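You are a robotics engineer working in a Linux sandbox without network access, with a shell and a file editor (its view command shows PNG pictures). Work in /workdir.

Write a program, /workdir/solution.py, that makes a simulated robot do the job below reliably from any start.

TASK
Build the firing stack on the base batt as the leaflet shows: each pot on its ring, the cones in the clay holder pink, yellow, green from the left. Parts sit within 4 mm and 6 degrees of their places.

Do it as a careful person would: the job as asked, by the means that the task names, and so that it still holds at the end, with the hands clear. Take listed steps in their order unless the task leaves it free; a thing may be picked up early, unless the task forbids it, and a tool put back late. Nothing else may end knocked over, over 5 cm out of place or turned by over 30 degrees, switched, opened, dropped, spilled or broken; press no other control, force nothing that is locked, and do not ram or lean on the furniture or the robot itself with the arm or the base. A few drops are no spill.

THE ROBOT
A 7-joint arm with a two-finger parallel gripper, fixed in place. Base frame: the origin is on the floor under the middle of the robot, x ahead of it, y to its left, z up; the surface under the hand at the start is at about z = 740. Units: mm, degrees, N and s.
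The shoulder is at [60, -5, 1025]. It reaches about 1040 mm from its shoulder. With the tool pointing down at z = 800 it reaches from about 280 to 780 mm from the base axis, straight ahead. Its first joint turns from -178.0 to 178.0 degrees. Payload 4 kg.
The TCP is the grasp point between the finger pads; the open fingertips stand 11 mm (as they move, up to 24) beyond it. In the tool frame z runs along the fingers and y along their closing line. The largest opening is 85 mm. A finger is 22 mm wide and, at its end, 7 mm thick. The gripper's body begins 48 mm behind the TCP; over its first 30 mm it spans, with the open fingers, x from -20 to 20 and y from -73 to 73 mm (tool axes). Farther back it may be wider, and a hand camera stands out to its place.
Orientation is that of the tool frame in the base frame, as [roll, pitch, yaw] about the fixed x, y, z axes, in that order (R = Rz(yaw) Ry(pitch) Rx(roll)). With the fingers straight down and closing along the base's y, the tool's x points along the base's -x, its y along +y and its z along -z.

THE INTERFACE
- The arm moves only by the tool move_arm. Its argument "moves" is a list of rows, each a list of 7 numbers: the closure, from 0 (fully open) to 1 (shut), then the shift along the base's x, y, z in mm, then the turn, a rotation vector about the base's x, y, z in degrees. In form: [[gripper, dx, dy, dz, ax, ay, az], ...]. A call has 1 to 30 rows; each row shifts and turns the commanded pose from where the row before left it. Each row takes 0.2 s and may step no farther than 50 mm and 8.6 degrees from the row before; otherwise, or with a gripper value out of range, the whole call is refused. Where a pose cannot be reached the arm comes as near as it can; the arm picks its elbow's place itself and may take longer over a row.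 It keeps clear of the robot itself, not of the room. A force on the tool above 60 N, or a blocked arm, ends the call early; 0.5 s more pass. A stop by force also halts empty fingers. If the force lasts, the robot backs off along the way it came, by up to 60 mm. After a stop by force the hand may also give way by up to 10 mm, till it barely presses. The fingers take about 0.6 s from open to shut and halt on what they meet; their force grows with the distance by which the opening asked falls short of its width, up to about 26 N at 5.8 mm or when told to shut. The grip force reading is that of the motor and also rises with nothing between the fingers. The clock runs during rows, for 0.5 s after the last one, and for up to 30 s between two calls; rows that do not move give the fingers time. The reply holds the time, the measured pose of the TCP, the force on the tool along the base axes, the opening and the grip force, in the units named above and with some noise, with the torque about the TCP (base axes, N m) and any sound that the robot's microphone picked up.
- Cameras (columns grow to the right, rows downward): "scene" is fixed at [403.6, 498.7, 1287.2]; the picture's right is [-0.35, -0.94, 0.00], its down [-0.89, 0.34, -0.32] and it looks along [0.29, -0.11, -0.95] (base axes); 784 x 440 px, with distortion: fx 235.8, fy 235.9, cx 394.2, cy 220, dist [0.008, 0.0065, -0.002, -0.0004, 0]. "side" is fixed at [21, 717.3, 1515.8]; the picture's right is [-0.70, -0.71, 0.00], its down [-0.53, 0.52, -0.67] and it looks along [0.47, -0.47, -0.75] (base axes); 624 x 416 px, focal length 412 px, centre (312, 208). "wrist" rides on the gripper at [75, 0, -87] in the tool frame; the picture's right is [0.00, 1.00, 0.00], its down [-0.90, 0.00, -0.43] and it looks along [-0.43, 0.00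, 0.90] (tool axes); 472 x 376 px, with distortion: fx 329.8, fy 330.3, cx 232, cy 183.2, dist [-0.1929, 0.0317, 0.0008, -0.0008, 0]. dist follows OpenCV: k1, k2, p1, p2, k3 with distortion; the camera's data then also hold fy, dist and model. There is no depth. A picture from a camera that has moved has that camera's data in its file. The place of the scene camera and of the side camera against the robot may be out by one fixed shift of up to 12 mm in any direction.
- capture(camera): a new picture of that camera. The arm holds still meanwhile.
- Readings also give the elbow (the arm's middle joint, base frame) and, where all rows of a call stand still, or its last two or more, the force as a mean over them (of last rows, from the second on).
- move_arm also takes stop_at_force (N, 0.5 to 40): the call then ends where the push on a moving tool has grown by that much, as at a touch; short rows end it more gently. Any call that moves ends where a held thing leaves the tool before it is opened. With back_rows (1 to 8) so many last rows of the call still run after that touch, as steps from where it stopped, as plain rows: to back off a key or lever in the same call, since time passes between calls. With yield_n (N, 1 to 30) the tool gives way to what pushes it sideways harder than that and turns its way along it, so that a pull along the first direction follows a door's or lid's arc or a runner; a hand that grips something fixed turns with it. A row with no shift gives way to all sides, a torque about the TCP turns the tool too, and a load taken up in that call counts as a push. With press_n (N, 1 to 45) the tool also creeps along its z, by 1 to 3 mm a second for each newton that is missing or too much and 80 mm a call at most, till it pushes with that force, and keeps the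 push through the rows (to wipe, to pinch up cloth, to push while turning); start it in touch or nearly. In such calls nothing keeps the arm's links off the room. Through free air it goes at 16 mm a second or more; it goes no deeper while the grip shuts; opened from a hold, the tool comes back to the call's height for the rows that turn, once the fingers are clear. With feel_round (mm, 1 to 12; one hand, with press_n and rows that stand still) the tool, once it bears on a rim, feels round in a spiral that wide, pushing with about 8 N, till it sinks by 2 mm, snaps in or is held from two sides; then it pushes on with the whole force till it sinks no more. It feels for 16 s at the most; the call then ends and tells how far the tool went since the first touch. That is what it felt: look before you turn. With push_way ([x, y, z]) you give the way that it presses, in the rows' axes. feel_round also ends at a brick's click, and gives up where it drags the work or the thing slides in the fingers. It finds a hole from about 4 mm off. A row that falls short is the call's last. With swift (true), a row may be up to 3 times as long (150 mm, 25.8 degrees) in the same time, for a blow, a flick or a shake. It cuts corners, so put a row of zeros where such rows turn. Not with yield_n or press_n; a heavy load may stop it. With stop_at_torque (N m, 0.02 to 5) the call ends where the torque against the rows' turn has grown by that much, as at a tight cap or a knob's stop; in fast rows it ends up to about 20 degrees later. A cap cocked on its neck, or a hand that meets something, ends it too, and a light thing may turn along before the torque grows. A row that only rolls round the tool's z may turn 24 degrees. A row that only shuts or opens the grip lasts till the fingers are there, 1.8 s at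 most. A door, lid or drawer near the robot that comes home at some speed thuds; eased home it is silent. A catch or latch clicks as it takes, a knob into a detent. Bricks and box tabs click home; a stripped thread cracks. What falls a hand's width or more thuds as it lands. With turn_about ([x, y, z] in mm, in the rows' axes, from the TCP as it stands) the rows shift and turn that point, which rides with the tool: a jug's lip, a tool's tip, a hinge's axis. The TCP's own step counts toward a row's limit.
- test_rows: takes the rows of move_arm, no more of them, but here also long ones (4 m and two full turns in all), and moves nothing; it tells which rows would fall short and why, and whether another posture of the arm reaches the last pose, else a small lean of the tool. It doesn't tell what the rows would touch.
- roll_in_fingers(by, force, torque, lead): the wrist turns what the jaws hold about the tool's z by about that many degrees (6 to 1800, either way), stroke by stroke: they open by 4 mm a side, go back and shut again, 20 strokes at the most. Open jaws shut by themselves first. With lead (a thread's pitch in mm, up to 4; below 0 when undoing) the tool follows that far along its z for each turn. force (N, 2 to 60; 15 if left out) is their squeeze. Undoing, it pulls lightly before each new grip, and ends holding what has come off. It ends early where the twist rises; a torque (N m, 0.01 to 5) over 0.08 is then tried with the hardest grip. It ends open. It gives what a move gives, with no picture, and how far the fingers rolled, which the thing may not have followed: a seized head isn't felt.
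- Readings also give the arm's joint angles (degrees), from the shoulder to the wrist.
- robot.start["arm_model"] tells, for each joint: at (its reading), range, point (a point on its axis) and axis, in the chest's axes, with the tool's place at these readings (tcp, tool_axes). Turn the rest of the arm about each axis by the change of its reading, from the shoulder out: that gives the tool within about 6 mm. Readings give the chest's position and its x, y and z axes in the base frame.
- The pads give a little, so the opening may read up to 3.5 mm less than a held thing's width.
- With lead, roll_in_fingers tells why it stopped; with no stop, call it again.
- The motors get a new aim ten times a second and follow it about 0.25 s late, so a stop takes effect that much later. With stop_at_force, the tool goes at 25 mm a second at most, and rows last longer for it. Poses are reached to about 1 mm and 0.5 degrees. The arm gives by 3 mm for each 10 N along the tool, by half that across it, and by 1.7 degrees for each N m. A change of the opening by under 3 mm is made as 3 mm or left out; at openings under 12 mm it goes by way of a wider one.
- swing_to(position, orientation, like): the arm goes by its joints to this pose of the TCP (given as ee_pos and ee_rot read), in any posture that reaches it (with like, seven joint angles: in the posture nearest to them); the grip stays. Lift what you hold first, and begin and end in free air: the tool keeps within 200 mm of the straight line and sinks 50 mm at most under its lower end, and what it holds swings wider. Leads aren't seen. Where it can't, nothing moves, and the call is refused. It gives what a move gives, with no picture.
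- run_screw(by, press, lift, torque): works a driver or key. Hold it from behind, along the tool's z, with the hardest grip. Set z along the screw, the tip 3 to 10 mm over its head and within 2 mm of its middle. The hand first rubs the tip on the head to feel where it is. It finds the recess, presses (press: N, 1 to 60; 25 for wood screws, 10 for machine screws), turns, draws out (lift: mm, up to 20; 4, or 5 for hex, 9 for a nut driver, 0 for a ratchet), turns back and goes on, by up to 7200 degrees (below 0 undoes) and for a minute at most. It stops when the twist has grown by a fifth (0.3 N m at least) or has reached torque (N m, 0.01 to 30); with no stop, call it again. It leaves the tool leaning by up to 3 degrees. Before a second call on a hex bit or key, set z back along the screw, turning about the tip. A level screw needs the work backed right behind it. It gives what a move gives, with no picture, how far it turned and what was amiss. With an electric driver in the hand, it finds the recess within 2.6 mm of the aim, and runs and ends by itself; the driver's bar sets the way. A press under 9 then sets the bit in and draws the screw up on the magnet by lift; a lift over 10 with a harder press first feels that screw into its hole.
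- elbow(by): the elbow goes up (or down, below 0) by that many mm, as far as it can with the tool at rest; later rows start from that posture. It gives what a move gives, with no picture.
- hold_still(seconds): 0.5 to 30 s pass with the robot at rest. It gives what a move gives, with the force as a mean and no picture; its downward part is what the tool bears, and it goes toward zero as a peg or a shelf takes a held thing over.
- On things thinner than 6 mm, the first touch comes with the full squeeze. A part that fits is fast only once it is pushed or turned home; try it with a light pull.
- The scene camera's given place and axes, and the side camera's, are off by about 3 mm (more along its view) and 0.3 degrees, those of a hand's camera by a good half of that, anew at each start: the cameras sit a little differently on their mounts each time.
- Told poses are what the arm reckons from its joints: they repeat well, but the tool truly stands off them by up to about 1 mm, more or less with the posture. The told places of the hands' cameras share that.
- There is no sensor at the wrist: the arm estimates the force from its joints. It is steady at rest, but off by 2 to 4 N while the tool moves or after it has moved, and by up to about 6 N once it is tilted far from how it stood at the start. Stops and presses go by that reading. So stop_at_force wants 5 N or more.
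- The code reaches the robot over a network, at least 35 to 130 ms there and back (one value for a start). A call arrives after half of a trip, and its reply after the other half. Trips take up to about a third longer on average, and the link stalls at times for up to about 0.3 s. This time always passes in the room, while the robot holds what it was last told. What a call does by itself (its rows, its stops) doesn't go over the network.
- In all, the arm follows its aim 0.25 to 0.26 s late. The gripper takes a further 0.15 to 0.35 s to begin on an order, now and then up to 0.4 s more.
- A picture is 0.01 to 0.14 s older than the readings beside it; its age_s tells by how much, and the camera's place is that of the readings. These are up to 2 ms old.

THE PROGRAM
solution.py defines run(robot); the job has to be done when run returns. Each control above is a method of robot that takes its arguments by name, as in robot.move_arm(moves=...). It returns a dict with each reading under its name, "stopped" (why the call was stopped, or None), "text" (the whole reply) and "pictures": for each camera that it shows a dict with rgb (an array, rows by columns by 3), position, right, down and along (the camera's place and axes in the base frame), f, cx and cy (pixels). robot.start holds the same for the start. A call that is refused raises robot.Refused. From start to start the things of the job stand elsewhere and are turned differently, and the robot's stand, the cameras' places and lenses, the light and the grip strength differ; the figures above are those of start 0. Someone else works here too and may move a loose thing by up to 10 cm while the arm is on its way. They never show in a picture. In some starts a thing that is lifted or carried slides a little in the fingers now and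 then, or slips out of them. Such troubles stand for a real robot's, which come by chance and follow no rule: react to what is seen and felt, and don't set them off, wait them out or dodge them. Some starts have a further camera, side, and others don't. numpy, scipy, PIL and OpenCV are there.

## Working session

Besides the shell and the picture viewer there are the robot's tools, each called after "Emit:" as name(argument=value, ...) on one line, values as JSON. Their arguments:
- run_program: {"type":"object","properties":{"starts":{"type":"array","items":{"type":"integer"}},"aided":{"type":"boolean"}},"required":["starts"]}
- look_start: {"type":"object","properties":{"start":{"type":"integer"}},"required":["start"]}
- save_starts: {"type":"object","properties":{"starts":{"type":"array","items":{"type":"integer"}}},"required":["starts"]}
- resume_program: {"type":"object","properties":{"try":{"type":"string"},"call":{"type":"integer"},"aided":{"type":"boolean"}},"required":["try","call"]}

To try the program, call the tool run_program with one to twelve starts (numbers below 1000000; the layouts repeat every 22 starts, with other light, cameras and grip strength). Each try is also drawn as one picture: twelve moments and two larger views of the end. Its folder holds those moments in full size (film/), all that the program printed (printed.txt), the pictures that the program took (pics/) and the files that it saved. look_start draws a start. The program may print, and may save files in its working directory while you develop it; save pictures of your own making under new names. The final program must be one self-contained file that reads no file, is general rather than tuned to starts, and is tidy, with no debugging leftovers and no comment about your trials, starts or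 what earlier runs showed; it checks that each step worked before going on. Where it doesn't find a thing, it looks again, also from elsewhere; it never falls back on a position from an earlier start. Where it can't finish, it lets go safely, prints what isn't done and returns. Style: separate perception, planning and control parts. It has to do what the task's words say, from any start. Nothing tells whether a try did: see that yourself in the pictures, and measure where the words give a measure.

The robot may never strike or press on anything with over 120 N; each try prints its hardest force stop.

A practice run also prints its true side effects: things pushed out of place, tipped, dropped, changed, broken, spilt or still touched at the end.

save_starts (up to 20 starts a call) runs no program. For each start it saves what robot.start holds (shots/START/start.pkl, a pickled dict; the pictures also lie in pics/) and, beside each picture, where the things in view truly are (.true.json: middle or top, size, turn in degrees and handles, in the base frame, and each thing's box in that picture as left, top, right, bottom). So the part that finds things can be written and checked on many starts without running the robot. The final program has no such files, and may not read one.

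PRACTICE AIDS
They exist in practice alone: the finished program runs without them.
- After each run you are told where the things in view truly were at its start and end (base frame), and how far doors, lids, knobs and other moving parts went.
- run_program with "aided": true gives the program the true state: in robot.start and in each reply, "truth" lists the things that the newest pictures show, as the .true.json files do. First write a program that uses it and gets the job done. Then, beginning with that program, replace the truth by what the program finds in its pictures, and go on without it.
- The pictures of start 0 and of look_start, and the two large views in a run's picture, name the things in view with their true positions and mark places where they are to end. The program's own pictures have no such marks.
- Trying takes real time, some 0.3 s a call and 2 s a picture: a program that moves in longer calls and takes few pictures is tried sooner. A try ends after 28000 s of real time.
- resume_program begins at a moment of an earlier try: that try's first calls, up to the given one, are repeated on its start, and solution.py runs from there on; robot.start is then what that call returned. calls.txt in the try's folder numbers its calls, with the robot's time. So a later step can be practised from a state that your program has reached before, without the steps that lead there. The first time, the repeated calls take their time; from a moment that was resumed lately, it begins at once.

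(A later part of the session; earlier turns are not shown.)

```bash
cd /workdir; cat src/c_view.py src/c_xfit.py src/c_yfind.py
```

```text
# ======================================================================================
# Perception: pictures
# ======================================================================================

PICTURE_SIZE = (560, 430)
PICTURE_MIDDLE = np.array(PICTURE_SIZE) / 2


def log_colours(rgb):
    """Brightness, red over green and green over blue, as logarithms."""
    mix = np.array([[1 / 3, 1 / 3, 1 / 3], [1, -1, 0], [0, 1, -1]], np.float32)
    return cv2.transform(np.log(np.maximum(rgb, 0) + 4), mix)


def sample(image, pixels, method=cv2.INTER_LINEAR):
    return cv2.remap(image, pixels.astype(np.float32), None, method)


@dataclass
class Eye:
    """What is learnt about the hand camera: its place, focal length and colour cast."""
    mount: np.ndarray
    zoom: float = 1.0
    table_warmth: float = 0.3


class View:
    """One picture of the hand camera, freed of lens distortion, and where it was taken."""

    def __init__(self, picture, tool, opening, eye):
        self.tool, self.eye, self.focal = tool, eye, picture["f"]
        told = np.array([[self.focal, 0, picture["cx"] - 0.5], [0, picture.get("fy", self.focal), picture["cy"] - 0.5],
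                         [0, 0, 1]])
        distortion = np.array(picture.get("dist", np.zeros(5)), float)
        ideal = np.array([[self.focal, 0, PICTURE_MIDDLE[0]], [0, self.focal, PICTURE_MIDDLE[1]], [0, 0, 1]])
        source = cv2.initUndistortRectifyMap(told, distortion, None, ideal, PICTURE_SIZE, cv2.CV_32FC2)[0]
        smooth = cv2.GaussianBlur(picture["rgb"].astype(np.float32), (0, 0), 0.7)
        self.rgb = cv2.remap(smooth, source, None, cv2.INTER_CUBIC, borderMode=cv2.BORDER_REPLICATE)
        self.free = ((source > 2) & (source < np.array(smooth.shape[1::-1]) - 3)).all(-1).astype(np.float32)
        for link in finger_links(round(opening)):
            hull = cv2.convexHull(self.pixels(apply(inverse(eye.mount), link)).round().astype(np.int32))
            cv2.fillConvexPoly(self.free, hull, 0)
            cv2.polylines(self.free, [hull], True, 0, 5)

    @property
    def camera(self):
        return self.tool @ self.eye.mount

    @property
    def lens(self):
        focal = self.focal * self.eye.zoom
        return np.array([[focal, 0, PICTURE_MIDDLE[0]], [0, focal, PICTURE_MIDDLE[1]], [0, 0, 1]])

    def pixels(self, points):
        """Where points of the camera's frame show."""
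        return points[..., :2] / np.maximum(points[..., 2:], 1) * (self.focal * self.eye.zoom) + PICTURE_MIDDLE

    def project(self, points):
        return self.pixels(apply(inverse(self.camera), points))

    def shows(self, pixels):
        return sample(self.free, pixels.reshape(1, -1, 2), cv2.INTER_NEAREST).reshape(pixels.shape[:-1]) > 0

    def warmth(self):
        return cv2.blur(log_colours(self.rgb)[..., 1:].sum(-1), (5, 5)) * self.free

    @property
    def wood(self):
        """Which pixels have the colour of the table."""
        return np.abs(self.warmth - self.eye.table_warmth) < 0.12

    def table_share(self, points):
        """How many of these points of the table's plane lie on the table."""
        return float(sample(self.wood.astype(np.float32), self.project(points)[None]).mean())

    def tones(self):
        """Log colours against those of the table, which takes out exposure and colour cast."""
        colours = log_colours(self.rgb)
        return colours - np.median(colours[self.wood if self.wood.any() else self.free > 0], axis=0)

    def slopes(self):
        """Products of the colour gradients, from which the contrast across any line follows."""
        smooth = cv2.GaussianBlur(self.rgb, (0, 0), 1.0)
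        across, down = (cv2.Sobel(smooth, -1, *order, scale=0.25) for order in ((1, 0), (0, 1)))
        return np.dstack([(a * b).sum(-1) for a, b in ((across, across), (across, 2 * down), (down, down))])

    def likeness(self, kind):
        """How much each pixel has the colour of this kind of part, from 0 to 1."""
        brightness, first, second = cv2.split(self.tones)
        strength = np.hypot(*kind.tint)
        along = (first * kind.tint[0] + second * kind.tint[1]) / strength ** 2
        across = (first * kind.tint[1] - second * kind.tint[0]) / strength / (0.045 + 0.15 * strength)
        low, high = kind.brightness
        return (np.interp(along, (0.25, 0.7, 1.6, 2.4), (0, 1, 1, 0)) * np.exp(-across ** 2 / 2)
                * np.interp(brightness, (low - 0.4, low, high, high + 0.15), (0, 1, 1, 0))).astype(np.float32)
# ======================================================================================
# Perception: fitting a model's edges to pictures
# ======================================================================================

class Trace:
    """The edges of a part that one view shows, with their places and normals in the picture."""

    def __init__(self, view, part, others=()):
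        self.view, self.part = view, part
        eye = view.camera[:3, 3]
        samples = part.kind.shape.outline(apply(inverse(part.pose), eye))
        points = apply(part.pose, samples[:, :3])
        self.whole = len(samples)
        visible = view.shows(view.project(points)) if len(points) else np.zeros(0, bool)
        for other in others:
            if other is not part and visible.any():
                frame = inverse(other.pose)
                visible[visible] = ~other.kind.shape.hides(apply(frame, points[visible]), apply(frame, eye))
        samples, points = samples[visible], points[visible]
        self.points, self.painted = samples[:, :3], samples[:, 12] > 0
        self.pixels = view.project(points)
        self.along = unit(view.project(points + 0.1 * samples[:, 3:6] @ part.pose[:3, :3].T) - self.pixels)
        self.normals = self.along[:, ::-1] * (1, -1)

    def __len__(self):
        return len(self.points)

    def contrasts(self, poses):
        """For each pose of the part, how much contrast lies across its edges in all."""
        pick = slice(None, None, len(self) // 200 + 1)
        frames = inverse(self.view.camera) @ poses
        pixels = self.view.pixels(self.points[pick] @ frames[:, :3, :3].transpose(0, 2, 1) + frames[:, None, :3, 3])
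        u, v = self.normals[pick].T
        contrast = np.sqrt(np.abs((sample(self.view.slopes, pixels) * np.column_stack([u * u, u * v, v * v])).sum(-1)))
        return (contrast / (contrast + 20)).mean(1) * len(self)

    def match(self, reach):
        """Pairs each sample with the best edge of the picture within `reach` pixels across it."""
        offsets = np.arange(-reach - 2, reach + 2.01, 0.5)
        lines = self.pixels[:, None] + self.normals[:, None] * offsets[:, None]
        profile = sum(sample(self.view.rgb, lines + self.along[:, None] * k, cv2.INTER_CUBIC) for k in (-1, 0, 1)) / 3
        grey = profile.mean(-1)
        step = np.linalg.norm(profile[:, 5:-3] - profile[:, 3:-5], axis=-1)
        line = np.maximum((grey[:, :-8] + grey[:, 8:]) / 2 - grey[:, 4:-4], 0)
        response = np.where(self.painted[:, None], line, step)
        before, here, after = response[:, :-2], response[:, 1:-1], response[:, 2:]
        peaks = here * ((here >= before) & (here > after))
        best = np.arange(len(self)), np.argmax(peaks * np.exp(-0.5 * (offsets[5:-5] / reach) ** 2), axis=1)
        bend = np.minimum(before[best] - 2 * here[best] + after[best], -1e-6)
        self.weights = np.clip((peaks[best] - 3) / 12, 0, 1)
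        offset = offsets[5:-5][best[1]] + np.clip(0.25 * (before[best] - after[best]) / bend, -0.25, 0.25)
        self.targets = self.pixels + self.normals * offset[:, None]
        return self

    def tinted(self):
        """The share of the edges that have the part's colour on one side."""
        sides = self.pixels + self.normals * np.array([-3, -1.5, 1.5, 3])[:, None, None]
        return float(sample(self.view.likeness(self.part.kind), sides).max(0).mean())

    def misfit(self, in_camera):
        return ((self.view.pixels(apply(in_camera, self.points)) - self.targets) * self.normals).sum(1)


def solve(misfit, weights, guess, spreads, reach):
    """One robust Gauss-Newton step for unknowns that are expected near zero, within their spreads."""
    errors = misfit(guess)
    slopes = np.column_stack([(misfit(guess + nudge) - errors) / 0.01 for nudge in np.eye(len(guess)) * 0.01])
    step, stiffness = np.zeros(len(guess)), 1 / spreads ** 2
    for tolerance in reach * np.array([1.0, 0.6, 0.4, 0.3, 0.3]):
        trust = weights / (1 + ((errors + slopes @ step) / tolerance) ** 2) ** 2
        normal = slopes.T @ (slopes * trust[:, None]) + np.diag(stiffness)
        step = -np.linalg.solve(normal, slopes.T @ (trust * errors) + stiffness * guess)
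    return guess + step, errors + slopes @ step


def moved(part_pose, middle, change):
    """The pose after a shift and a turn about the part's middle, both along the base's axes."""
    return pose(middle + change[:3], change[3:]) @ pose(-middle) @ part_pose


def traces_of(part, views, others):
    return [trace for trace in (Trace(view, part, others) for view in views) if len(trace) > 10]


def refine(group, views, others, spreads, reaches=(3, 2, 1.5)):
    """Fits parts that move as one to the views. Returns the share of their edges that the views confirm."""
    origins, middle = {part: part.pose for part in group}, group[0].middle
    change, support = np.zeros(6), 0.0
    for reach in reaches:
        traces = [trace.match(reach) for part in group for trace in traces_of(part, views, others)]
        if not traces:
            return 0.0
        cameras = [inverse(trace.view.camera) for trace in traces]
        weights = np.concatenate([trace.weights for trace in traces])

        def misfit(x):
            motion = moved(np.eye(4), middle, x)
            return np.concatenate([trace.misfit(camera @ motion @ origins[trace.part])
                                   for trace, camera in zip(traces, cameras)])

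        change, errors = solve(misfit, weights, change, np.array(spreads, float), reach)
        support = float(np.mean(weights * np.exp(-errors ** 2)))
        for part in group:
            part.pose = moved(origins[part], middle, change)
    return support


def slide_search(part, views, others, reach, turns=(0,), axes=np.eye(3)[:2]):
    """Moves the part to the shift (along two axes) and turn at which its edges meet most contrast."""
    distance = min(np.linalg.norm(view.camera[:3, 3] - part.middle) for view in views)
    ticks = np.linspace(-reach, reach, 2 * int(np.ceil(reach / (distance / 250))) + 1)
    shifts = np.stack(np.meshgrid(ticks, ticks), -1).reshape(-1, 2) @ axes
    best = (0.0, part.pose)
    for turn in turns:
        trial = Part(part.kind, moved(part.pose, part.middle, np.array([0, 0, 0, *np.cross(*axes) * turn])))
        traces = traces_of(trial, views, [other for other in others if other is not part])
        if traces:
            poses = np.repeat(trial.pose[None], len(shifts), 0)
            poses[:, :3, 3] += shifts
            scores = sum(trace.contrasts(poses) for trace in traces) / (sum(map(len, traces)) + 10)
            best = max(best, (scores.max(), poses[scores.argmax()]), key=lambda entry: entry[0])
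    part.pose = best[1]


def calibrate(batt, views, eye):
    """Fits the batt and the camera's true place and focal length to views from several sides."""
    height = TABLE_HEIGHT if abs(batt.pose[2, 3] - TABLE_HEIGHT) < 8 else batt.pose[2, 3]
    origin, middle, mount = upright(*batt.pose[:2, 3], height, yaw_of(batt.pose)), batt.middle, eye.mount
    spreads = np.array([10, 10, 0.8, 0.05, 0.05, 10, 2, 2, 2, 0.3, 0.3, 0.3, 0.6] + [0.35, 0.35, 0.2] * len(views))
    change = np.zeros(len(spreads))

    def adopt(x):
        batt.pose, eye.mount, eye.zoom = moved(origin, middle, x[:6]), mount @ pose(x[6:9], x[9:12]), 1 + x[12] / 100

    def misfit(x):
        adopt(x)
        sway = dict(zip(views, x[13:].reshape(-1, 3)))
        return np.concatenate([trace.misfit(inverse(trace.view.camera) @ shifted(batt.pose, sway[trace.view]))
                               for trace in traces])

    for reach in (6, 4, 3, 2):
        traces = [trace.match(reach) for trace in traces_of(batt, views, ())]
        change, _ = solve(misfit, np.concatenate([trace.weights for trace in traces]), change, spreads, reach)
        adopt(change)
# ======================================================================================
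# Perception: finding and following parts
# ======================================================================================

# How far a fit may shift (x, y, z) and turn (about x, y, z) a part, as standard deviations.
RESTING = (10, 10, 0.3, 0.1, 0.1, 10)
LEVEL = (10, 10, 10, 0.1, 0.1, 10)
ASKEW = (10, 10, 6, 8, 8, 10)
SETTLED = (1.5, 1.5, 0.3, 0.05, 0.05, 1.5)
GRIPPED = (2, 2, 0.2, 0.7, 0.7, 5)
IN_HAND = (1, 1, 0.6, 1.5, 1.5, 3)
SLID = (4, 4, 4, 6, 6, 6)
SET_DOWN = (3, 3, 1.5, 1, 1, 5)

# The share of a part's edges that a picture shows where the part is, and where it is not.
CONFIRMED, GONE = 0.33, 0.22


def section(shape, attitude, height, ticks):
    """Which cells of a level grid lie inside the shape at this height."""
    cells = np.stack(np.meshgrid(ticks, ticks, [height]), -1)[:, :, 0]
    return shape.gap(apply(inverse(attitude), cells)) < 0


class ColourMap:
    """Pictures laid over a level grid, to find where a colour fills a part's volume."""

    def __init__(self, views, table, middle, reach, cell):
        self.views, self.cell = views, cell
        self.corner, self.size = np.array(middle[:2]) - reach, int(2 * reach / cell)
        self.bare = self.depth(self.layer([view.wood for view in views], table) > 0.5)
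        self.on_table = self.depth(self.depth(self.bare < 10) < 140) > 115

    def depth(self, cells):
        """How far inside the marked area each cell lies."""
        return np.minimum(cv2.distanceTransform(cells.astype(np.uint8), cv2.DIST_L2, 3), self.size) * self.cell

    def layer(self, images, height):
        """The mean, over each cell, of what the images show at this height."""
        total, count = np.zeros((2, self.size, self.size), np.float32)
        grid = np.array([[self.cell, 0, self.corner[0]], [0, self.cell, self.corner[1]], [0, 0, height], [0, 0, 1]])
        flags = cv2.INTER_LINEAR | cv2.WARP_INVERSE_MAP
        for view, image in zip(self.views, images):
            mapping = view.lens @ inverse(view.camera)[:3] @ grid
            total += cv2.warpPerspective(image * view.free, mapping, total.shape, flags=flags)
            count += cv2.warpPerspective(view.free, mapping, total.shape, flags=flags)
        return total / (count + 0.01)

    def bare_spots(self, radius):
        """The middles of patches of bare table."""
        return self.corner + np.argwhere(self.bare[::10, ::10] > radius)[:, ::-1] * 10 * self.cell

    def candidates(self, kind, attitude, floor, period):
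        """The likeliest poses, with their scores, of a part that rests in this attitude at this height."""
        shape = kind.shape
        surface = apply(attitude, shape.surface)
        half = int((np.linalg.norm(surface[:, :2], axis=1).max() + 12) / self.cell)
        ticks = np.arange(-half, half + 1) * self.cell
        heights = np.arange(surface[:, 2].max() - 0.5, surface[:, 2].min(), -2.0)
        areas = np.array([section(shape, attitude, height, ticks).sum() for height in heights])
        heights = heights[np.argmax(areas > 0.3 * areas.max())::9][:3]
        images = [view.likeness(kind) for view in self.views]
        layers = [self.layer(images, floor + height) for height in heights]
        yaws = np.arange(0, period, np.clip(500 / half / self.cell, 4, 30)) if period else np.zeros(1)
        best, best_yaw = np.zeros((2, self.size, self.size), np.float32)
        for yaw in yaws:
            sections = [section(shape, upright(0, 0, 0, yaw) @ attitude, height, ticks) for height in heights]
            distance = self.depth(~sections[0])
            surround = (distance > 4) & (distance < 12)
            score = np.mean([cv2.filter2D(layer, -1, inside / np.float32(max(inside.sum(), 1)))
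                             for layer, inside in zip(layers, sections)], axis=0)
            score -= cv2.filter2D(layers[0], -1, surround / np.float32(surround.sum()))
            best_yaw[score > best] = yaw
            best = np.maximum(best, score * self.on_table)
        while best.max() > 0.08:
            row, column = np.unravel_index(best.argmax(), best.shape)
            x, y = self.corner + np.array([column, row]) * self.cell
            yield float(best[row, column]), upright(x, y, floor, best_yaw[row, column]) @ attitude
            cv2.circle(best, (int(column), int(row)), int(max(0.7 * shape.radius, 16) / self.cell), 0, -1)


def best_views(views, part, count=4):
    """The views that show most of a part from nearest by."""
    points = part.surface[::7]
    worth = [view.shows(view.project(points)).mean() ** 2 / np.linalg.norm(view.camera[:3, 3] - part.middle)
             for view in views]
    return [views[i] for i in np.argsort(worth)[::-1][:count] if worth[i] > 0.25 * max(worth)]


def overlap(part, other):
    """Whether a part would lie in another, or in its stand."""
    points = apply(part.pose, part.kind.shape.core)
    if other.kind.raised:
        points[:, 2] = np.maximum(points[:, 2], other.middle[2])
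    return np.mean(other.gap(points) < 0) > 0.1


class Scene:
    """The table, the parts that have been found on it, and where they are."""

    def __init__(self):
        self.eye = Eye(CAMERA_MOUNT)
        self.table = TABLE_HEIGHT
        self.parts = []
        self.bare_spots = []

    def learn_table(self, views):
        """Takes the table's colour from views that show much of it."""
        warmth = max(np.percentile(view.warmth[view.free > 0], 80) for view in views)
        self.eye.table_warmth = float(np.clip(warmth, 0.28, 0.55))

    def colour_map(self, views, middle, reach=700):
        return ColourMap(views, self.table, middle, reach, 2.5 if reach > 400 else 2.0)

    def lacking(self):
        kinds = list(LOOSE_THINGS)
        for part in self.parts:
            if part.kind in kinds:
                kinds.remove(part.kind)
        return kinds

    def forget(self, part):
        self.parts = [other for other in self.parts if other is not part]

    def has_room(self, part):
        return not any(overlap(part, other) for other in self.parts)

    def guesses(self, kind, colours, count, floor, fallen=False, plate=None):
        """Parts that may stand or lie at this height, each with a measure of how well colour and edges agree."""
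        period = 180 if fallen else {120: 0, 360: 180}.get(kind.period, kind.period)
        turns = {0: [0], 120: range(0, 120, 15), 180: [-3, 0, 3], 360: [-3, 0, 3, 177, 180, 183]}[kind.period]
        attitude, turns = (kind.on_side, range(0, 360, 6)) if fallen else (np.eye(4), turns)
        found = []
        for colour, guess in colours.candidates(kind, attitude, floor, period):
            part = Part(kind, guess)
            borne = plate is None or plate.gap(np.append(part.middle[:2], floor)) < 13
            views = best_views(colours.views, part) if borne and self.has_room(part) else []
            if views:
                slide_search(part, views, self.parts, 4 + kind.shape.radius / 15 + 6 * fallen, turns)
                found.append((colour, refine([part], views, self.parts, RESTING), part))
            if len(found) == count:
                break
        return found

    def discover(self, kinds, colours):
        """Adds one upright part for each of these kinds that the pictures show."""
        for kind in dict.fromkeys(kinds):
            wanted = kinds.count(kind)
            guesses = self.guesses(kind, colours, wanted + 4, self.table + kind.raised)
            for colour, support, part in sorted(guesses, key=lambda guess: -guess[0] * guess[1]):
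                if wanted and colour * support > 0.12 and self.has_room(part):
                    self.parts.append(part)
                    wanted -= 1

    def search(self, kind, colours, spot):
        """Poses, best first, for a part that was lost at this spot and may stand or lie on the table or a plate."""
        floors = [(self.table + height, None) for height in {0.0, kind.raised}]
        floors += [(plate.pose[2, 3] + plate.kind.shape.solids[0].z[-1], plate)
                   for plate in self.parts if plate.kind in (BATT, SHELF)]
        found = []
        for (floor, plate), fallen in itertools.product(floors, {False, bool(kind.tip)}):
            for colour, support, part in self.guesses(kind, colours, 2 if plate else 7, floor, fallen, plate):
                if colour * support > 0.05:
                    nearness = 1 / (1 + np.linalg.norm(part.middle - spot) / 400)
                    found.append((np.sqrt(colour) * support * nearness, part.pose))
        return [guess for _, guess in sorted(found, key=lambda entry: -entry[0])]

    def track(self, part, views, spreads, reach=0.0, turns=(0,), axes=np.eye(3)[:2]):
        """Follows a part from where it was last known; it stays there unless the views confirm the fit."""
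        others = [other for other in self.parts if other is not part]
        best = Part(part.kind, part.pose)
        support = refine([best], views, others, spreads)
        if reach:
            searched = Part(part.kind, part.pose)
            slide_search(searched, views, others, reach, turns, axes)
            rival = refine([searched], views, others, spreads)
            if rival > support + 0.02:
                best, support = searched, rival
        if support > CONFIRMED:
            part.pose = best.pose
        return support

    def examine(self, part, views):
        """Fits a part that may lie the other way round than guessed, or lean. Returns whether it is there."""
        fits = []
        for turn in (0, 180) if part.fallen else (0,):
            part.pose = moved(part.pose, apply(part.pose, part.kind.shape.core.mean(0)), np.append(np.zeros(5), turn))
            support, level = self.track(part, views, RESTING, 12, range(-10, 11, 5)), part.pose
            fits += [(support, level), (self.track(part, views, ASKEW) - 0.08, part.pose)]
            part.pose = level
        support, part.pose = max(fits, key=lambda fit: fit[0])
        return support > CONFIRMED and self.has_colour(part, views)

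    def track_together(self, group, views):
        """Follows a part on the table and all that it bears. Returns False if the views show that they are gone."""
        foot = group[0].pose
        for part in group:
            part.pose = upright(*foot[:2, 3], self.table, yaw_of(foot)) @ inverse(foot) @ part.pose
        if sum(len(trace) for part in group for trace in traces_of(part, views, self.parts)) < 150:
            return True
        before = [part.pose for part in group]
        support = refine(group, views, self.parts, SETTLED, (5, 3, 2, 1.5))
        if support < CONFIRMED:
            for part, earlier in zip(group, before):
                part.pose = earlier
        return support > GONE

    def has_colour(self, part, views):
        return any(trace.tinted() > 0.25 for trace in traces_of(part, views, self.parts))

    def plain_views(self, part, views):
        """The views that show nearly all of a part from near by."""
        near = [view for view in views if np.linalg.norm(part.middle - view.camera[:3, 3]) < 340]
        return [trace.view for trace in traces_of(part, near, self.parts) if len(trace) > max(30, 0.7 * trace.whole)]

    def is_gone(self, part, view):
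        """Whether the view should show the part plainly, and does not."""
        return bool(self.plain_views(part, [view])) and self.track(part, [view], RESTING, 4) < GONE
```

```bash
cd /workdir; cat src/d_kinematics.py src/e_planner.py src/f_arm.py
```

```text
# ======================================================================================
# Planning: the arm
# ======================================================================================

TOOL_DOWN = np.diag([-1.0, 1.0, -1.0, 1.0])
UPPER_ARM, FOREARM, WRIST_TO_TCP = 420.8, 314.4, 309.0


def tool_pose(position, yaw, lean=0.0):
    """The fingers point down, the camera looks toward `yaw`; a lean raises the camera's side."""
    return upright(*position, yaw) @ pose(turn=(0, lean, 0)) @ TOOL_DOWN


class Kinematics:
    """What the arm reaches with its elbow up, and paths that swing round its shoulder."""

    def __init__(self, start):
        foot, shoulder = start["arm_model"]["point"][:2]
        self.shoulder = np.array(start["chest position"]) + (foot[0], foot[1], shoulder[2])

    def polar(self, tool):
        """Azimuth, radius, height, spin (0..360, 180 in the wrist's middle) and lean of a pose."""
        offset = tool[:3, 3] - self.shoulder
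        azimuth = np.degrees(np.arctan2(offset[1], offset[0]))
        local = upright(0, 0, 0, -azimuth) @ tool @ TOOL_DOWN
        lean = unit(np.cross(UP, local[:3, 2])) * tilt_of(local)
        spin = yaw_of(pose(turn=-lean) @ local) % 360
        return np.array([azimuth, np.hypot(*offset[:2]), tool[2, 3], spin, *lean[:2]])

    def from_polar(self, azimuth, radius, height, spin, lean_x=0.0, lean_y=0.0):
        base = upright(*self.shoulder[:2], 0, azimuth)
        return base @ pose((radius, 0, height), (lean_x, lean_y, 0)) @ tool_pose((0, 0, 0), spin)

    def posture(self, tool):
        """The distance from shoulder to wrist, the wrist's bend and its roll."""
        along = tool[:3, 2]
        wrist = tool[:3, 3] - WRIST_TO_TCP * along - self.shoulder
        span = np.linalg.norm(wrist)
        cosine = (span ** 2 + FOREARM ** 2 - UPPER_ARM ** 2) / (2 * span * FOREARM)
        slope = np.arcsin(wrist[2] / span) - np.arccos(np.clip(cosine, -1, 1))
        outward = unit(wrist * (1, 1, 0))
        forearm = outward * np.cos(slope) + UP * np.sin(slope)
        hinge = unit(np.cross(along, forearm))
        bend = angle_between(forearm, along) * np.sign(np.dot(hinge, np.cross(outward, UP)))
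        return span, bend, np.degrees(np.arctan2(-hinge @ tool[:3, 0], hinge @ tool[:3, 1]))

    def strain(self, tool):
        """Zero for an easy pose, about one near the arm's limits, infinite beyond them."""
        span, bend, roll = self.posture(tool)
        spin = self.polar(tool)[3] - 180
        if not 290 < span < 722 or not 8 < bend < 112 or max(abs(roll), abs(spin)) > 158:
            return np.inf
        beyond = ((span - 680) / 40, (330 - span) / 40, (28 - bend) / 15, (max(abs(roll), abs(spin)) - 110) / 35)
        return float(np.sum(np.maximum(beyond, 0) ** 2))

    def drawn_in(self, tool):
        """The pose, drawn toward the shoulder until the arm reaches it."""
        outward = unit((tool[:3, 3] - self.shoulder) * (1, 1, 0))
        for _ in range(60):
            if self.posture(tool)[0] < 722:
                break
            tool = shifted(tool, -4 * outward)
        return tool

    def swing(self, start, end, spin=None):
        """Poses from start to end round the shoulder; `spin` tells how far the wrist is wound."""
        first, last = self.polar(start), self.polar(end)
        if spin is not None:
            first[3] = spin + wrap(first[3] - spin)
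        return [self.from_polar(*(first + (last - first) * k)) for k in np.linspace(0, 1, 25)]
# ======================================================================================
# Planning: grasps, routes and viewpoints
# ======================================================================================

APPROACH = 65.0       # how far before a grasp the hand stops to look
LIFT = 28.0           # how far a part goes straight up or down over its place
RELEASE_PLAY = 9.0    # by how much the fingers open to let go
LEANS = (0, 12, 22, 32, 42)
SIDE_LEANS = (45, 38, 52, 60, 75, 90, 110)
LEDGES = [(-100, 10, 16, -90), (100, 10, 16, 90), (-50, 75, 16, 180), (50, 75, 16, 180),
          (-100, 50, 16, -90), (100, 50, 16, 90)]


def hand_points(opening):
    return np.vstack([*finger_links(round(opening)), HAND_BODY])


def pad_points(opening):
    return np.vstack(finger_links(round(opening))[:2])


def backed(tool, distance):
    return shifted(tool, -distance * tool[:3, 2])


def grip_on(kind, height, yaw, lean, roll=0.0):
    """The tool in the part's frame, with the pads across its axis and their lowest corners at `height`."""
    bite = min(12.0, (kind.shape.height - height) / 2)
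    tool = tool_pose((0, 0, 0), yaw, lean) @ pose(turn=(roll, 0, 0))
    tool = backed(tool, finger_reach(kind.grip_width) - bite)
    return shifted(tool, (height - apply(tool, pad_points(kind.grip_width))[:, 2].min()) * UP)


def standing_grips(kind):
    ways = itertools.product(enumerate(kind.grip_heights), kind.grip_yaws, LEANS, kind.grip_rolls)
    for (rank, height), yaw, lean, roll in ways:
        yield 0.8 * rank + (lean / 25) ** 2 + (roll / 5) ** 2, grip_on(kind, height, yaw, lean, roll), kind.grip_width


def side_grips(part):
    """Grips across a round part that lies, with the fingertips just off the ground or just under its axis."""
    kind = part.kind
    levels = part.surface[:, 2].min() + 2.5, part.middle[2] - 7
    ways = itertools.product(enumerate((0.55, 0.4, 0.7)), enumerate(levels), SIDE_LEANS, (1, -1))
    for (rank, share), (shallow, level), lean, side in ways:
        grip = tool_pose((0, 0, share * kind.shape.height), 90 * side, lean * side)
        tool = part.pose @ grip
        lack = max(level - apply(tool, pad_points(kind.grip_width))[:, 2].min(), 0)
        yield 0.4 * rank + 2 * shallow + abs(lean - 45) / 30, backed(grip, lack / max(-tool[2, 2], 0.1)), kind.grip_width


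def end_grips(kind, depth):
    """Grips on both ends of a part that lies, with the fingertips this far under its axis."""
    length = kind.shape.height
    for side, lean in itertools.product((1, -1), (0, 20, -20, 40, -40)):
        from_above = tool_pose((0, -depth, length / 2), 90, 90) @ pose(turn=(0, 0, 90 * side))
        corner = pose((11 * np.sign(lean), 0, -finger_reach(length)))
        yield 3 + (lean / 25) ** 2, from_above @ pose(turn=(0, lean, 0)) @ corner, length


def tip_grips(kind):
    """Grips on a lying cone's tip. Pads slide off its slopes, so the tip has to jut out over a ledge."""
    for side, lean in itertools.product((1, -1), SIDE_LEANS):
        yield abs(lean - 45) / 30, grip_on(kind, kind.shape.height / 2 + 4, 90 * side, lean * side), 13.0


def grips_on(part):
    """The grips on a part that come from above, as (cost of the style, grip, width), plainest first."""
    kind = part.kind
    if not part.fallen:
        grips = standing_grips(kind)
    elif kind in CONES:
        grips = [*tip_grips(kind), *end_grips(kind, 0.3)]
    else:
        grips = [*side_grips(part), *(end_grips(kind, 9) if kind in (VASE, SHORT_PROP) else ())]
    return sorted((entry for entry in grips if (part.pose @ entry[1])[2, 2] < -0.4), key=lambda entry: entry[0])


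@dataclass
class Grasp:
    grip: np.ndarray  # the tool's pose in the part's frame
    width: float      # of the part between the pads
    opening: float    # of the fingers on their way in
    goal: np.ndarray  # where the part is set down
    cost: float
    stopover: bool = False


class Planner:
    def __init__(self, kinematics, scene):
        self.arm, self.scene = kinematics, scene
        self.failed = []  # poses of the tool that did not work out

    def clearance(self, points, ignored=(), horizon=30.0):
        """The least distance from these points to any part."""
        least, low, high = horizon, points.min(0), points.max(0)
        for part in self.scene.parts:
            shape = part.kind.shape
            if part in ignored or np.linalg.norm(part.middle - np.clip(part.middle, low, high)) > shape.bound + least:
                continue
            local = apply(inverse(part.pose), points)
            local = local[((local > shape.box[0] - least) & (local < shape.box[1] + least)).all(1)]
            if len(local):
                least = min(least, shape.gap(local).min())
        return least

    def hand_cost(self, part, place, grip, opening, rise):
        """Zero where the hand easily comes, sees and goes; infinite where it cannot reach or would touch."""
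        tool, shape = place @ grip, part.kind.shape
        strain = max(self.arm.strain(at) for at in (tool, shifted(tool, rise * UP), backed(tool, APPROACH)))
        hand = apply(tool, hand_points(opening))
        if strain == np.inf or hand[:, 2].min() < self.scene.table + 0.4:
            return np.inf
        way = np.vstack([hand - tool[:3, 2] * back for back in (0, 12, 30, APPROACH)])
        room = min(self.clearance(way, (part,)), 4 * (hand[:, 2].min() - self.scene.table) + 1.5)
        if room < 1.5 or shape.gap(apply(inverse(place), way)).min() < 0.8:
            return np.inf
        middle = apply(place, shape.middle)
        sights = np.vstack([np.linspace(apply(backed(tool, back), CAMERA_MOUNT[:3, 3]), middle, 30)[:-3]
                            for back in (0, APPROACH)])
        blind = self.clearance(sights, (part,), 5) < 2
        failures = sum(np.linalg.norm(tool[:3, 3] - other[:3, 3]) < 15
                       and np.linalg.norm(turn_of(tool @ inverse(other))) < 20 for other in self.failed)
        return strain + (max(12 - room, 0) / 5) ** 2 + self.overhang(hand, middle, shape) + 3 * blind + 4 * failures

    def overhang(self, hand, middle, shape):
        """A cost for reaching out beyond a far part, where the leaflet leans."""
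        outward = (middle - self.arm.shoulder) * (1, 1, 0)
        beyond = ((hand - middle) @ unit(outward) - 0.58 * (hand[:, 2] - self.scene.table)).max() - shape.radius
        return (max(beyond - 10, 0) / 15) ** 2 if np.linalg.norm(outward) > 600 else 0.0

    def grasp(self, part, goals):
        """The best grasp by which the part can be both taken and set down at one of the goals, or None."""
        best, places = Grasp(None, 0, 0, None, np.inf), {}
        for style, grip, width in grips_on(part):
            if style >= best.cost:
                break
            openings = [min(width + play, FULL_OPENING) for play in ((10,) if part.kind is SHELF else (22, 11))]
            pick, opening = min((self.hand_cost(part, part.pose, grip, opening, LIFT) + 0.7 * rank, opening)
                                for rank, opening in enumerate(openings))
            spin = self.arm.polar(part.pose @ grip)[3]
            for goal in goals if style + pick < best.cost else ():
                key = tuple((goal @ grip).round(2).flat)
                if key not in places:
                    places[key] = (self.hand_cost(part, goal, grip, width + RELEASE_PLAY, 2 * LIFT),
                                   self.arm.polar(goal @ grip)[3])
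                place, final_spin = places[key]
                cost = style + pick + place + abs(spin - final_spin) / 400 + abs(spin - 180) / 600
                if cost < best.cost:
                    best = Grasp(grip, width, opening, goal, cost)
        return best if best.cost < np.inf else None

    def rests_on_table(self, part, attitude):
        """For a few free spots of the table, nearest first, the poses of a part in this attitude."""
        spots = [np.append(spot, self.scene.table) for spot in self.scene.bare_spots
                 if 420 < np.linalg.norm(spot - self.arm.shoulder[:2]) < 700]
        chosen = []
        for spot in sorted(spots, key=lambda spot: np.linalg.norm(spot - part.middle)):
            apart = len(chosen) < 5 and all(np.linalg.norm(spot - other) > 70 for other in chosen)
            if apart and self.clearance(np.linspace(spot, spot + 30 * UP, 5), (part,), 60) >= 60:
                chosen.append(spot)
        return [[upright(*spot, yaw) @ attitude for yaw in range(0, 360, 15)] for spot in chosen]

    def rests_on_ledges(self, part):
        """For each free stretch of the batt's rim, the pose in which a lying part's tip juts out over it."""
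        rests = [Part(part.kind, batt.pose @ upright(*ledge) @ part.kind.on_side)
                 for batt in self.scene.parts if batt.kind is BATT for ledge in LEDGES]
        return [[rest.pose] for rest in rests if self.scene.has_room(rest)]

    def stopover(self, part, places, onward):
        """The best grasp that sets the part aside at one of the places, from where `onward` finds a next grasp."""
        options = []
        for rests in filter(lambda rests: self.grasp(part, rests), places):
            alike = not part.kind.period and tilt_of(rests[0]) < 1
            following = [onward(Part(part.kind, rest)) for rest in rests[:1 if alike else None]]
            costs = np.resize([grasp.cost if grasp else np.inf for grasp in following], len(rests))
            grasp = self.grasp(part, [rest for rest, cost in zip(rests, costs) if cost < costs.min() + 1.5])
            if grasp:
                options.append(replace(grasp, cost=grasp.cost + costs.min(), stopover=True))
                if options[-1].cost < 12:
                    break
        return min(options, key=lambda option: option.cost, default=None)

    def clearing_move(self, part, goal):
        """The grasp that stands a part on the table, from where it can later go to its goal."""
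        places = self.rests_on_table(part, np.eye(4))
        return self.stopover(part, places, lambda rested: self.grasp(rested, part.kind.twins(goal)))

    def turning_move(self, part):
        """The grasp that lays a fallen part down where it can be stood up."""
        places = self.rests_on_ledges(part) if part.kind in CONES else self.rests_on_table(part, part.kind.on_side)
        standing = [rest for rests in self.rests_on_table(part, np.eye(4))[:2] for rest in rests[::2]]
        return self.stopover(part, places, lambda rested: self.grasp(rested, standing))

    def next_move(self, part, goal):
        """The grasp that brings a part to its goal; failing that, one that stands it up or turns it aside."""
        grasp = None if part.fallen else self.grasp(part, part.kind.twins(goal))
        if not grasp and part.kind is not SHELF:
            grasp = self.clearing_move(part, goal)
        if not grasp and part.fallen:
            grasp = self.turning_move(part)
        return grasp

    def route(self, start, end, spin, opening, load=None):
        """Legs that lead up, round the shoulder and down, over all that stands in between."""
        body = hand_points(opening)[::3]
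        if load:
            body = np.vstack([body, apply(inverse(start), load.surface[::2])])

        def room(poses):
            clouds = [apply(tool, body) for tool in poses]
            return min(min(self.clearance(cloud, (load,), 22), cloud[:, 2].min() - self.scene.table) for cloud in clouds)

        needed, best = min(room([start, end]), 21) - 1, (-np.inf, None)
        needed_across = needed if np.linalg.norm(start[:2, 3] - end[:2, 3]) < 25 else 20
        swing = self.arm.swing(start, end, spin)
        for height in np.arange(min(start[2, 3], end[2, 3]), self.scene.table + 380, 20):
            raised = [self.arm.drawn_in(shifted(tool, max(height - tool[2, 3], 0) * UP)) for tool in swing]
            legs = [[self.arm.drawn_in(between(start, raised[0], k)) for k in (0.25, 0.5, 0.75, 1)], raised[1:],
                    [self.arm.drawn_in(between(raised[-1], end, k)) for k in (0.25, 0.5, 0.75)] + [end]]
            slack = min(room(legs[0] + legs[2]) - needed, room(legs[1]) - needed_across)
            best = max(best, (slack, legs), key=lambda entry: entry[0])
            if slack >= 0:
                break
        return best[1] or [[start], swing[1:]]

    def viewpoint(self, target, distance, spin, tilt=0.0):
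        """A pose from which the camera has the target in the free part of its picture."""
        azimuth = self.arm.polar(tool_pose(target, 0))[0]
        sight = CAMERA_MOUNT[:3, 3] + distance * unit(np.array([-0.3, 0, 1]))
        options = []
        for lean in (0, 10, 20, 30, 40, 50, -10, -20):
            tool = self.arm.from_polar(azimuth, 0, 0, spin, 0, -lean) @ pose(turn=(0, -tilt, 0))
            tool[:3, 3] = target - tool[:3, :3] @ sight
            while self.clearance(apply(tool, hand_points(FULL_OPENING))) < 25:
                tool = shifted(tool, 10 * UP)
            options.append((self.arm.strain(tool) + abs(lean) / 40, tool))
        return self.arm.drawn_in(min(options, key=lambda option: option[0])[1])
# ======================================================================================
# Control: moving the arm
# ======================================================================================

def paced(path, step, turn):
    """Poses along a path, one for each row, that start and end gently."""
    legs = [max(np.linalg.norm(b[:3, 3] - a[:3, 3]) / step, np.linalg.norm(turn_of(b @ inverse(a))) / turn, 1e-6)
            for a, b in zip(path, path[1:])]
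    marks = np.concatenate([[0], np.cumsum(legs)])
    if marks[-1] < 1e-3:
        return []
    count = int(np.ceil(marks[-1] + min(marks[-1], 1.5)))
    speeds = np.minimum(np.minimum(np.arange(count), np.arange(count)[::-1]) + 1, 2.5) / 2.5
    while marks[-1] > speeds.sum():
        speeds = np.insert(speeds, len(speeds) // 2, 1.0)
    places = np.interp(np.cumsum(speeds) / speeds.sum() * marks[-1], marks, np.arange(len(path)))
    legs = np.minimum(places.astype(int), len(path) - 2)
    return [between(path[leg], path[leg + 1], place - leg) for leg, place in zip(legs, places)]


class Arm:
    """Turns poses into rows, and keeps track of the commanded pose that rows start from."""

    def __init__(self, robot):
        self.robot = robot
        self.reading = robot.start
        self.aim = self.tool
        self.opening = FULL_OPENING

    @property
    def tool(self):
        turn = Rotation.from_euler("xyz", self.reading["ee_rot"], degrees=True)
        return pose(self.reading["ee_pos"], turn.as_rotvec(degrees=True))

    @property
    def width(self):
        return self.reading["width"]

    @property
    def lost_hold(self):
        return self.width < 4 or "left the tool" in (self.reading["stopped"] or "")

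    @property
    def spin(self):
        return self.reading["joint angles"][6] + 180

    @property
    def bent_back(self):
        return self.reading["joint angles"][5] < -5

    def send(self, poses, **options):
        """Runs one row for each pose. Returns whether the arm got through them."""
        for first in range(0, len(poses), 30):
            rows, closure = [], float(np.clip(1 - self.opening / FULL_OPENING, 0, 1))
            for target in poses[first:first + 30]:
                step = [*(target[:3, 3] - self.aim[:3, 3]), *turn_of(target @ inverse(self.aim))]
                rows.append([closure] + [round(float(value), 3) for value in step])
                self.aim = target
            self.reading = self.robot.move_arm(moves=rows, **options)
            if self.reading["stopped"] or "out of reach" in self.reading["text"]:
                self.aim = self.tool
                return False
        self.aim = between(self.aim, self.tool, 0.3)
        return True

    def follow(self, *legs, step=45.0, **options):
        """Goes along each leg, a list of poses, slowing at its end."""
        poses = [self.aim]
        for leg in legs:
            poses += paced([poses[-1], *leg], step, 8.2)
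        return self.send(poses[1:] + poses[-1:], **options)

    def swing_to(self, tool, like):
        """Goes to a pose by the joints, in the posture that is nearest to these joint angles."""
        turn = Rotation.from_matrix(tool[:3, :3]).as_euler("xyz", degrees=True)
        with contextlib.suppress(self.robot.Refused):
            self.reading = self.robot.swing_to(position=tool[:3, 3].tolist(), orientation=turn.tolist(),
                                               like=[float(angle) for angle in like])
        self.aim = self.tool

    def set_opening(self, opening):
        self.opening = opening
        self.send([self.aim])

    def picture(self):
        return self.robot.capture(camera="wrist")["pictures"]["wrist"]
```

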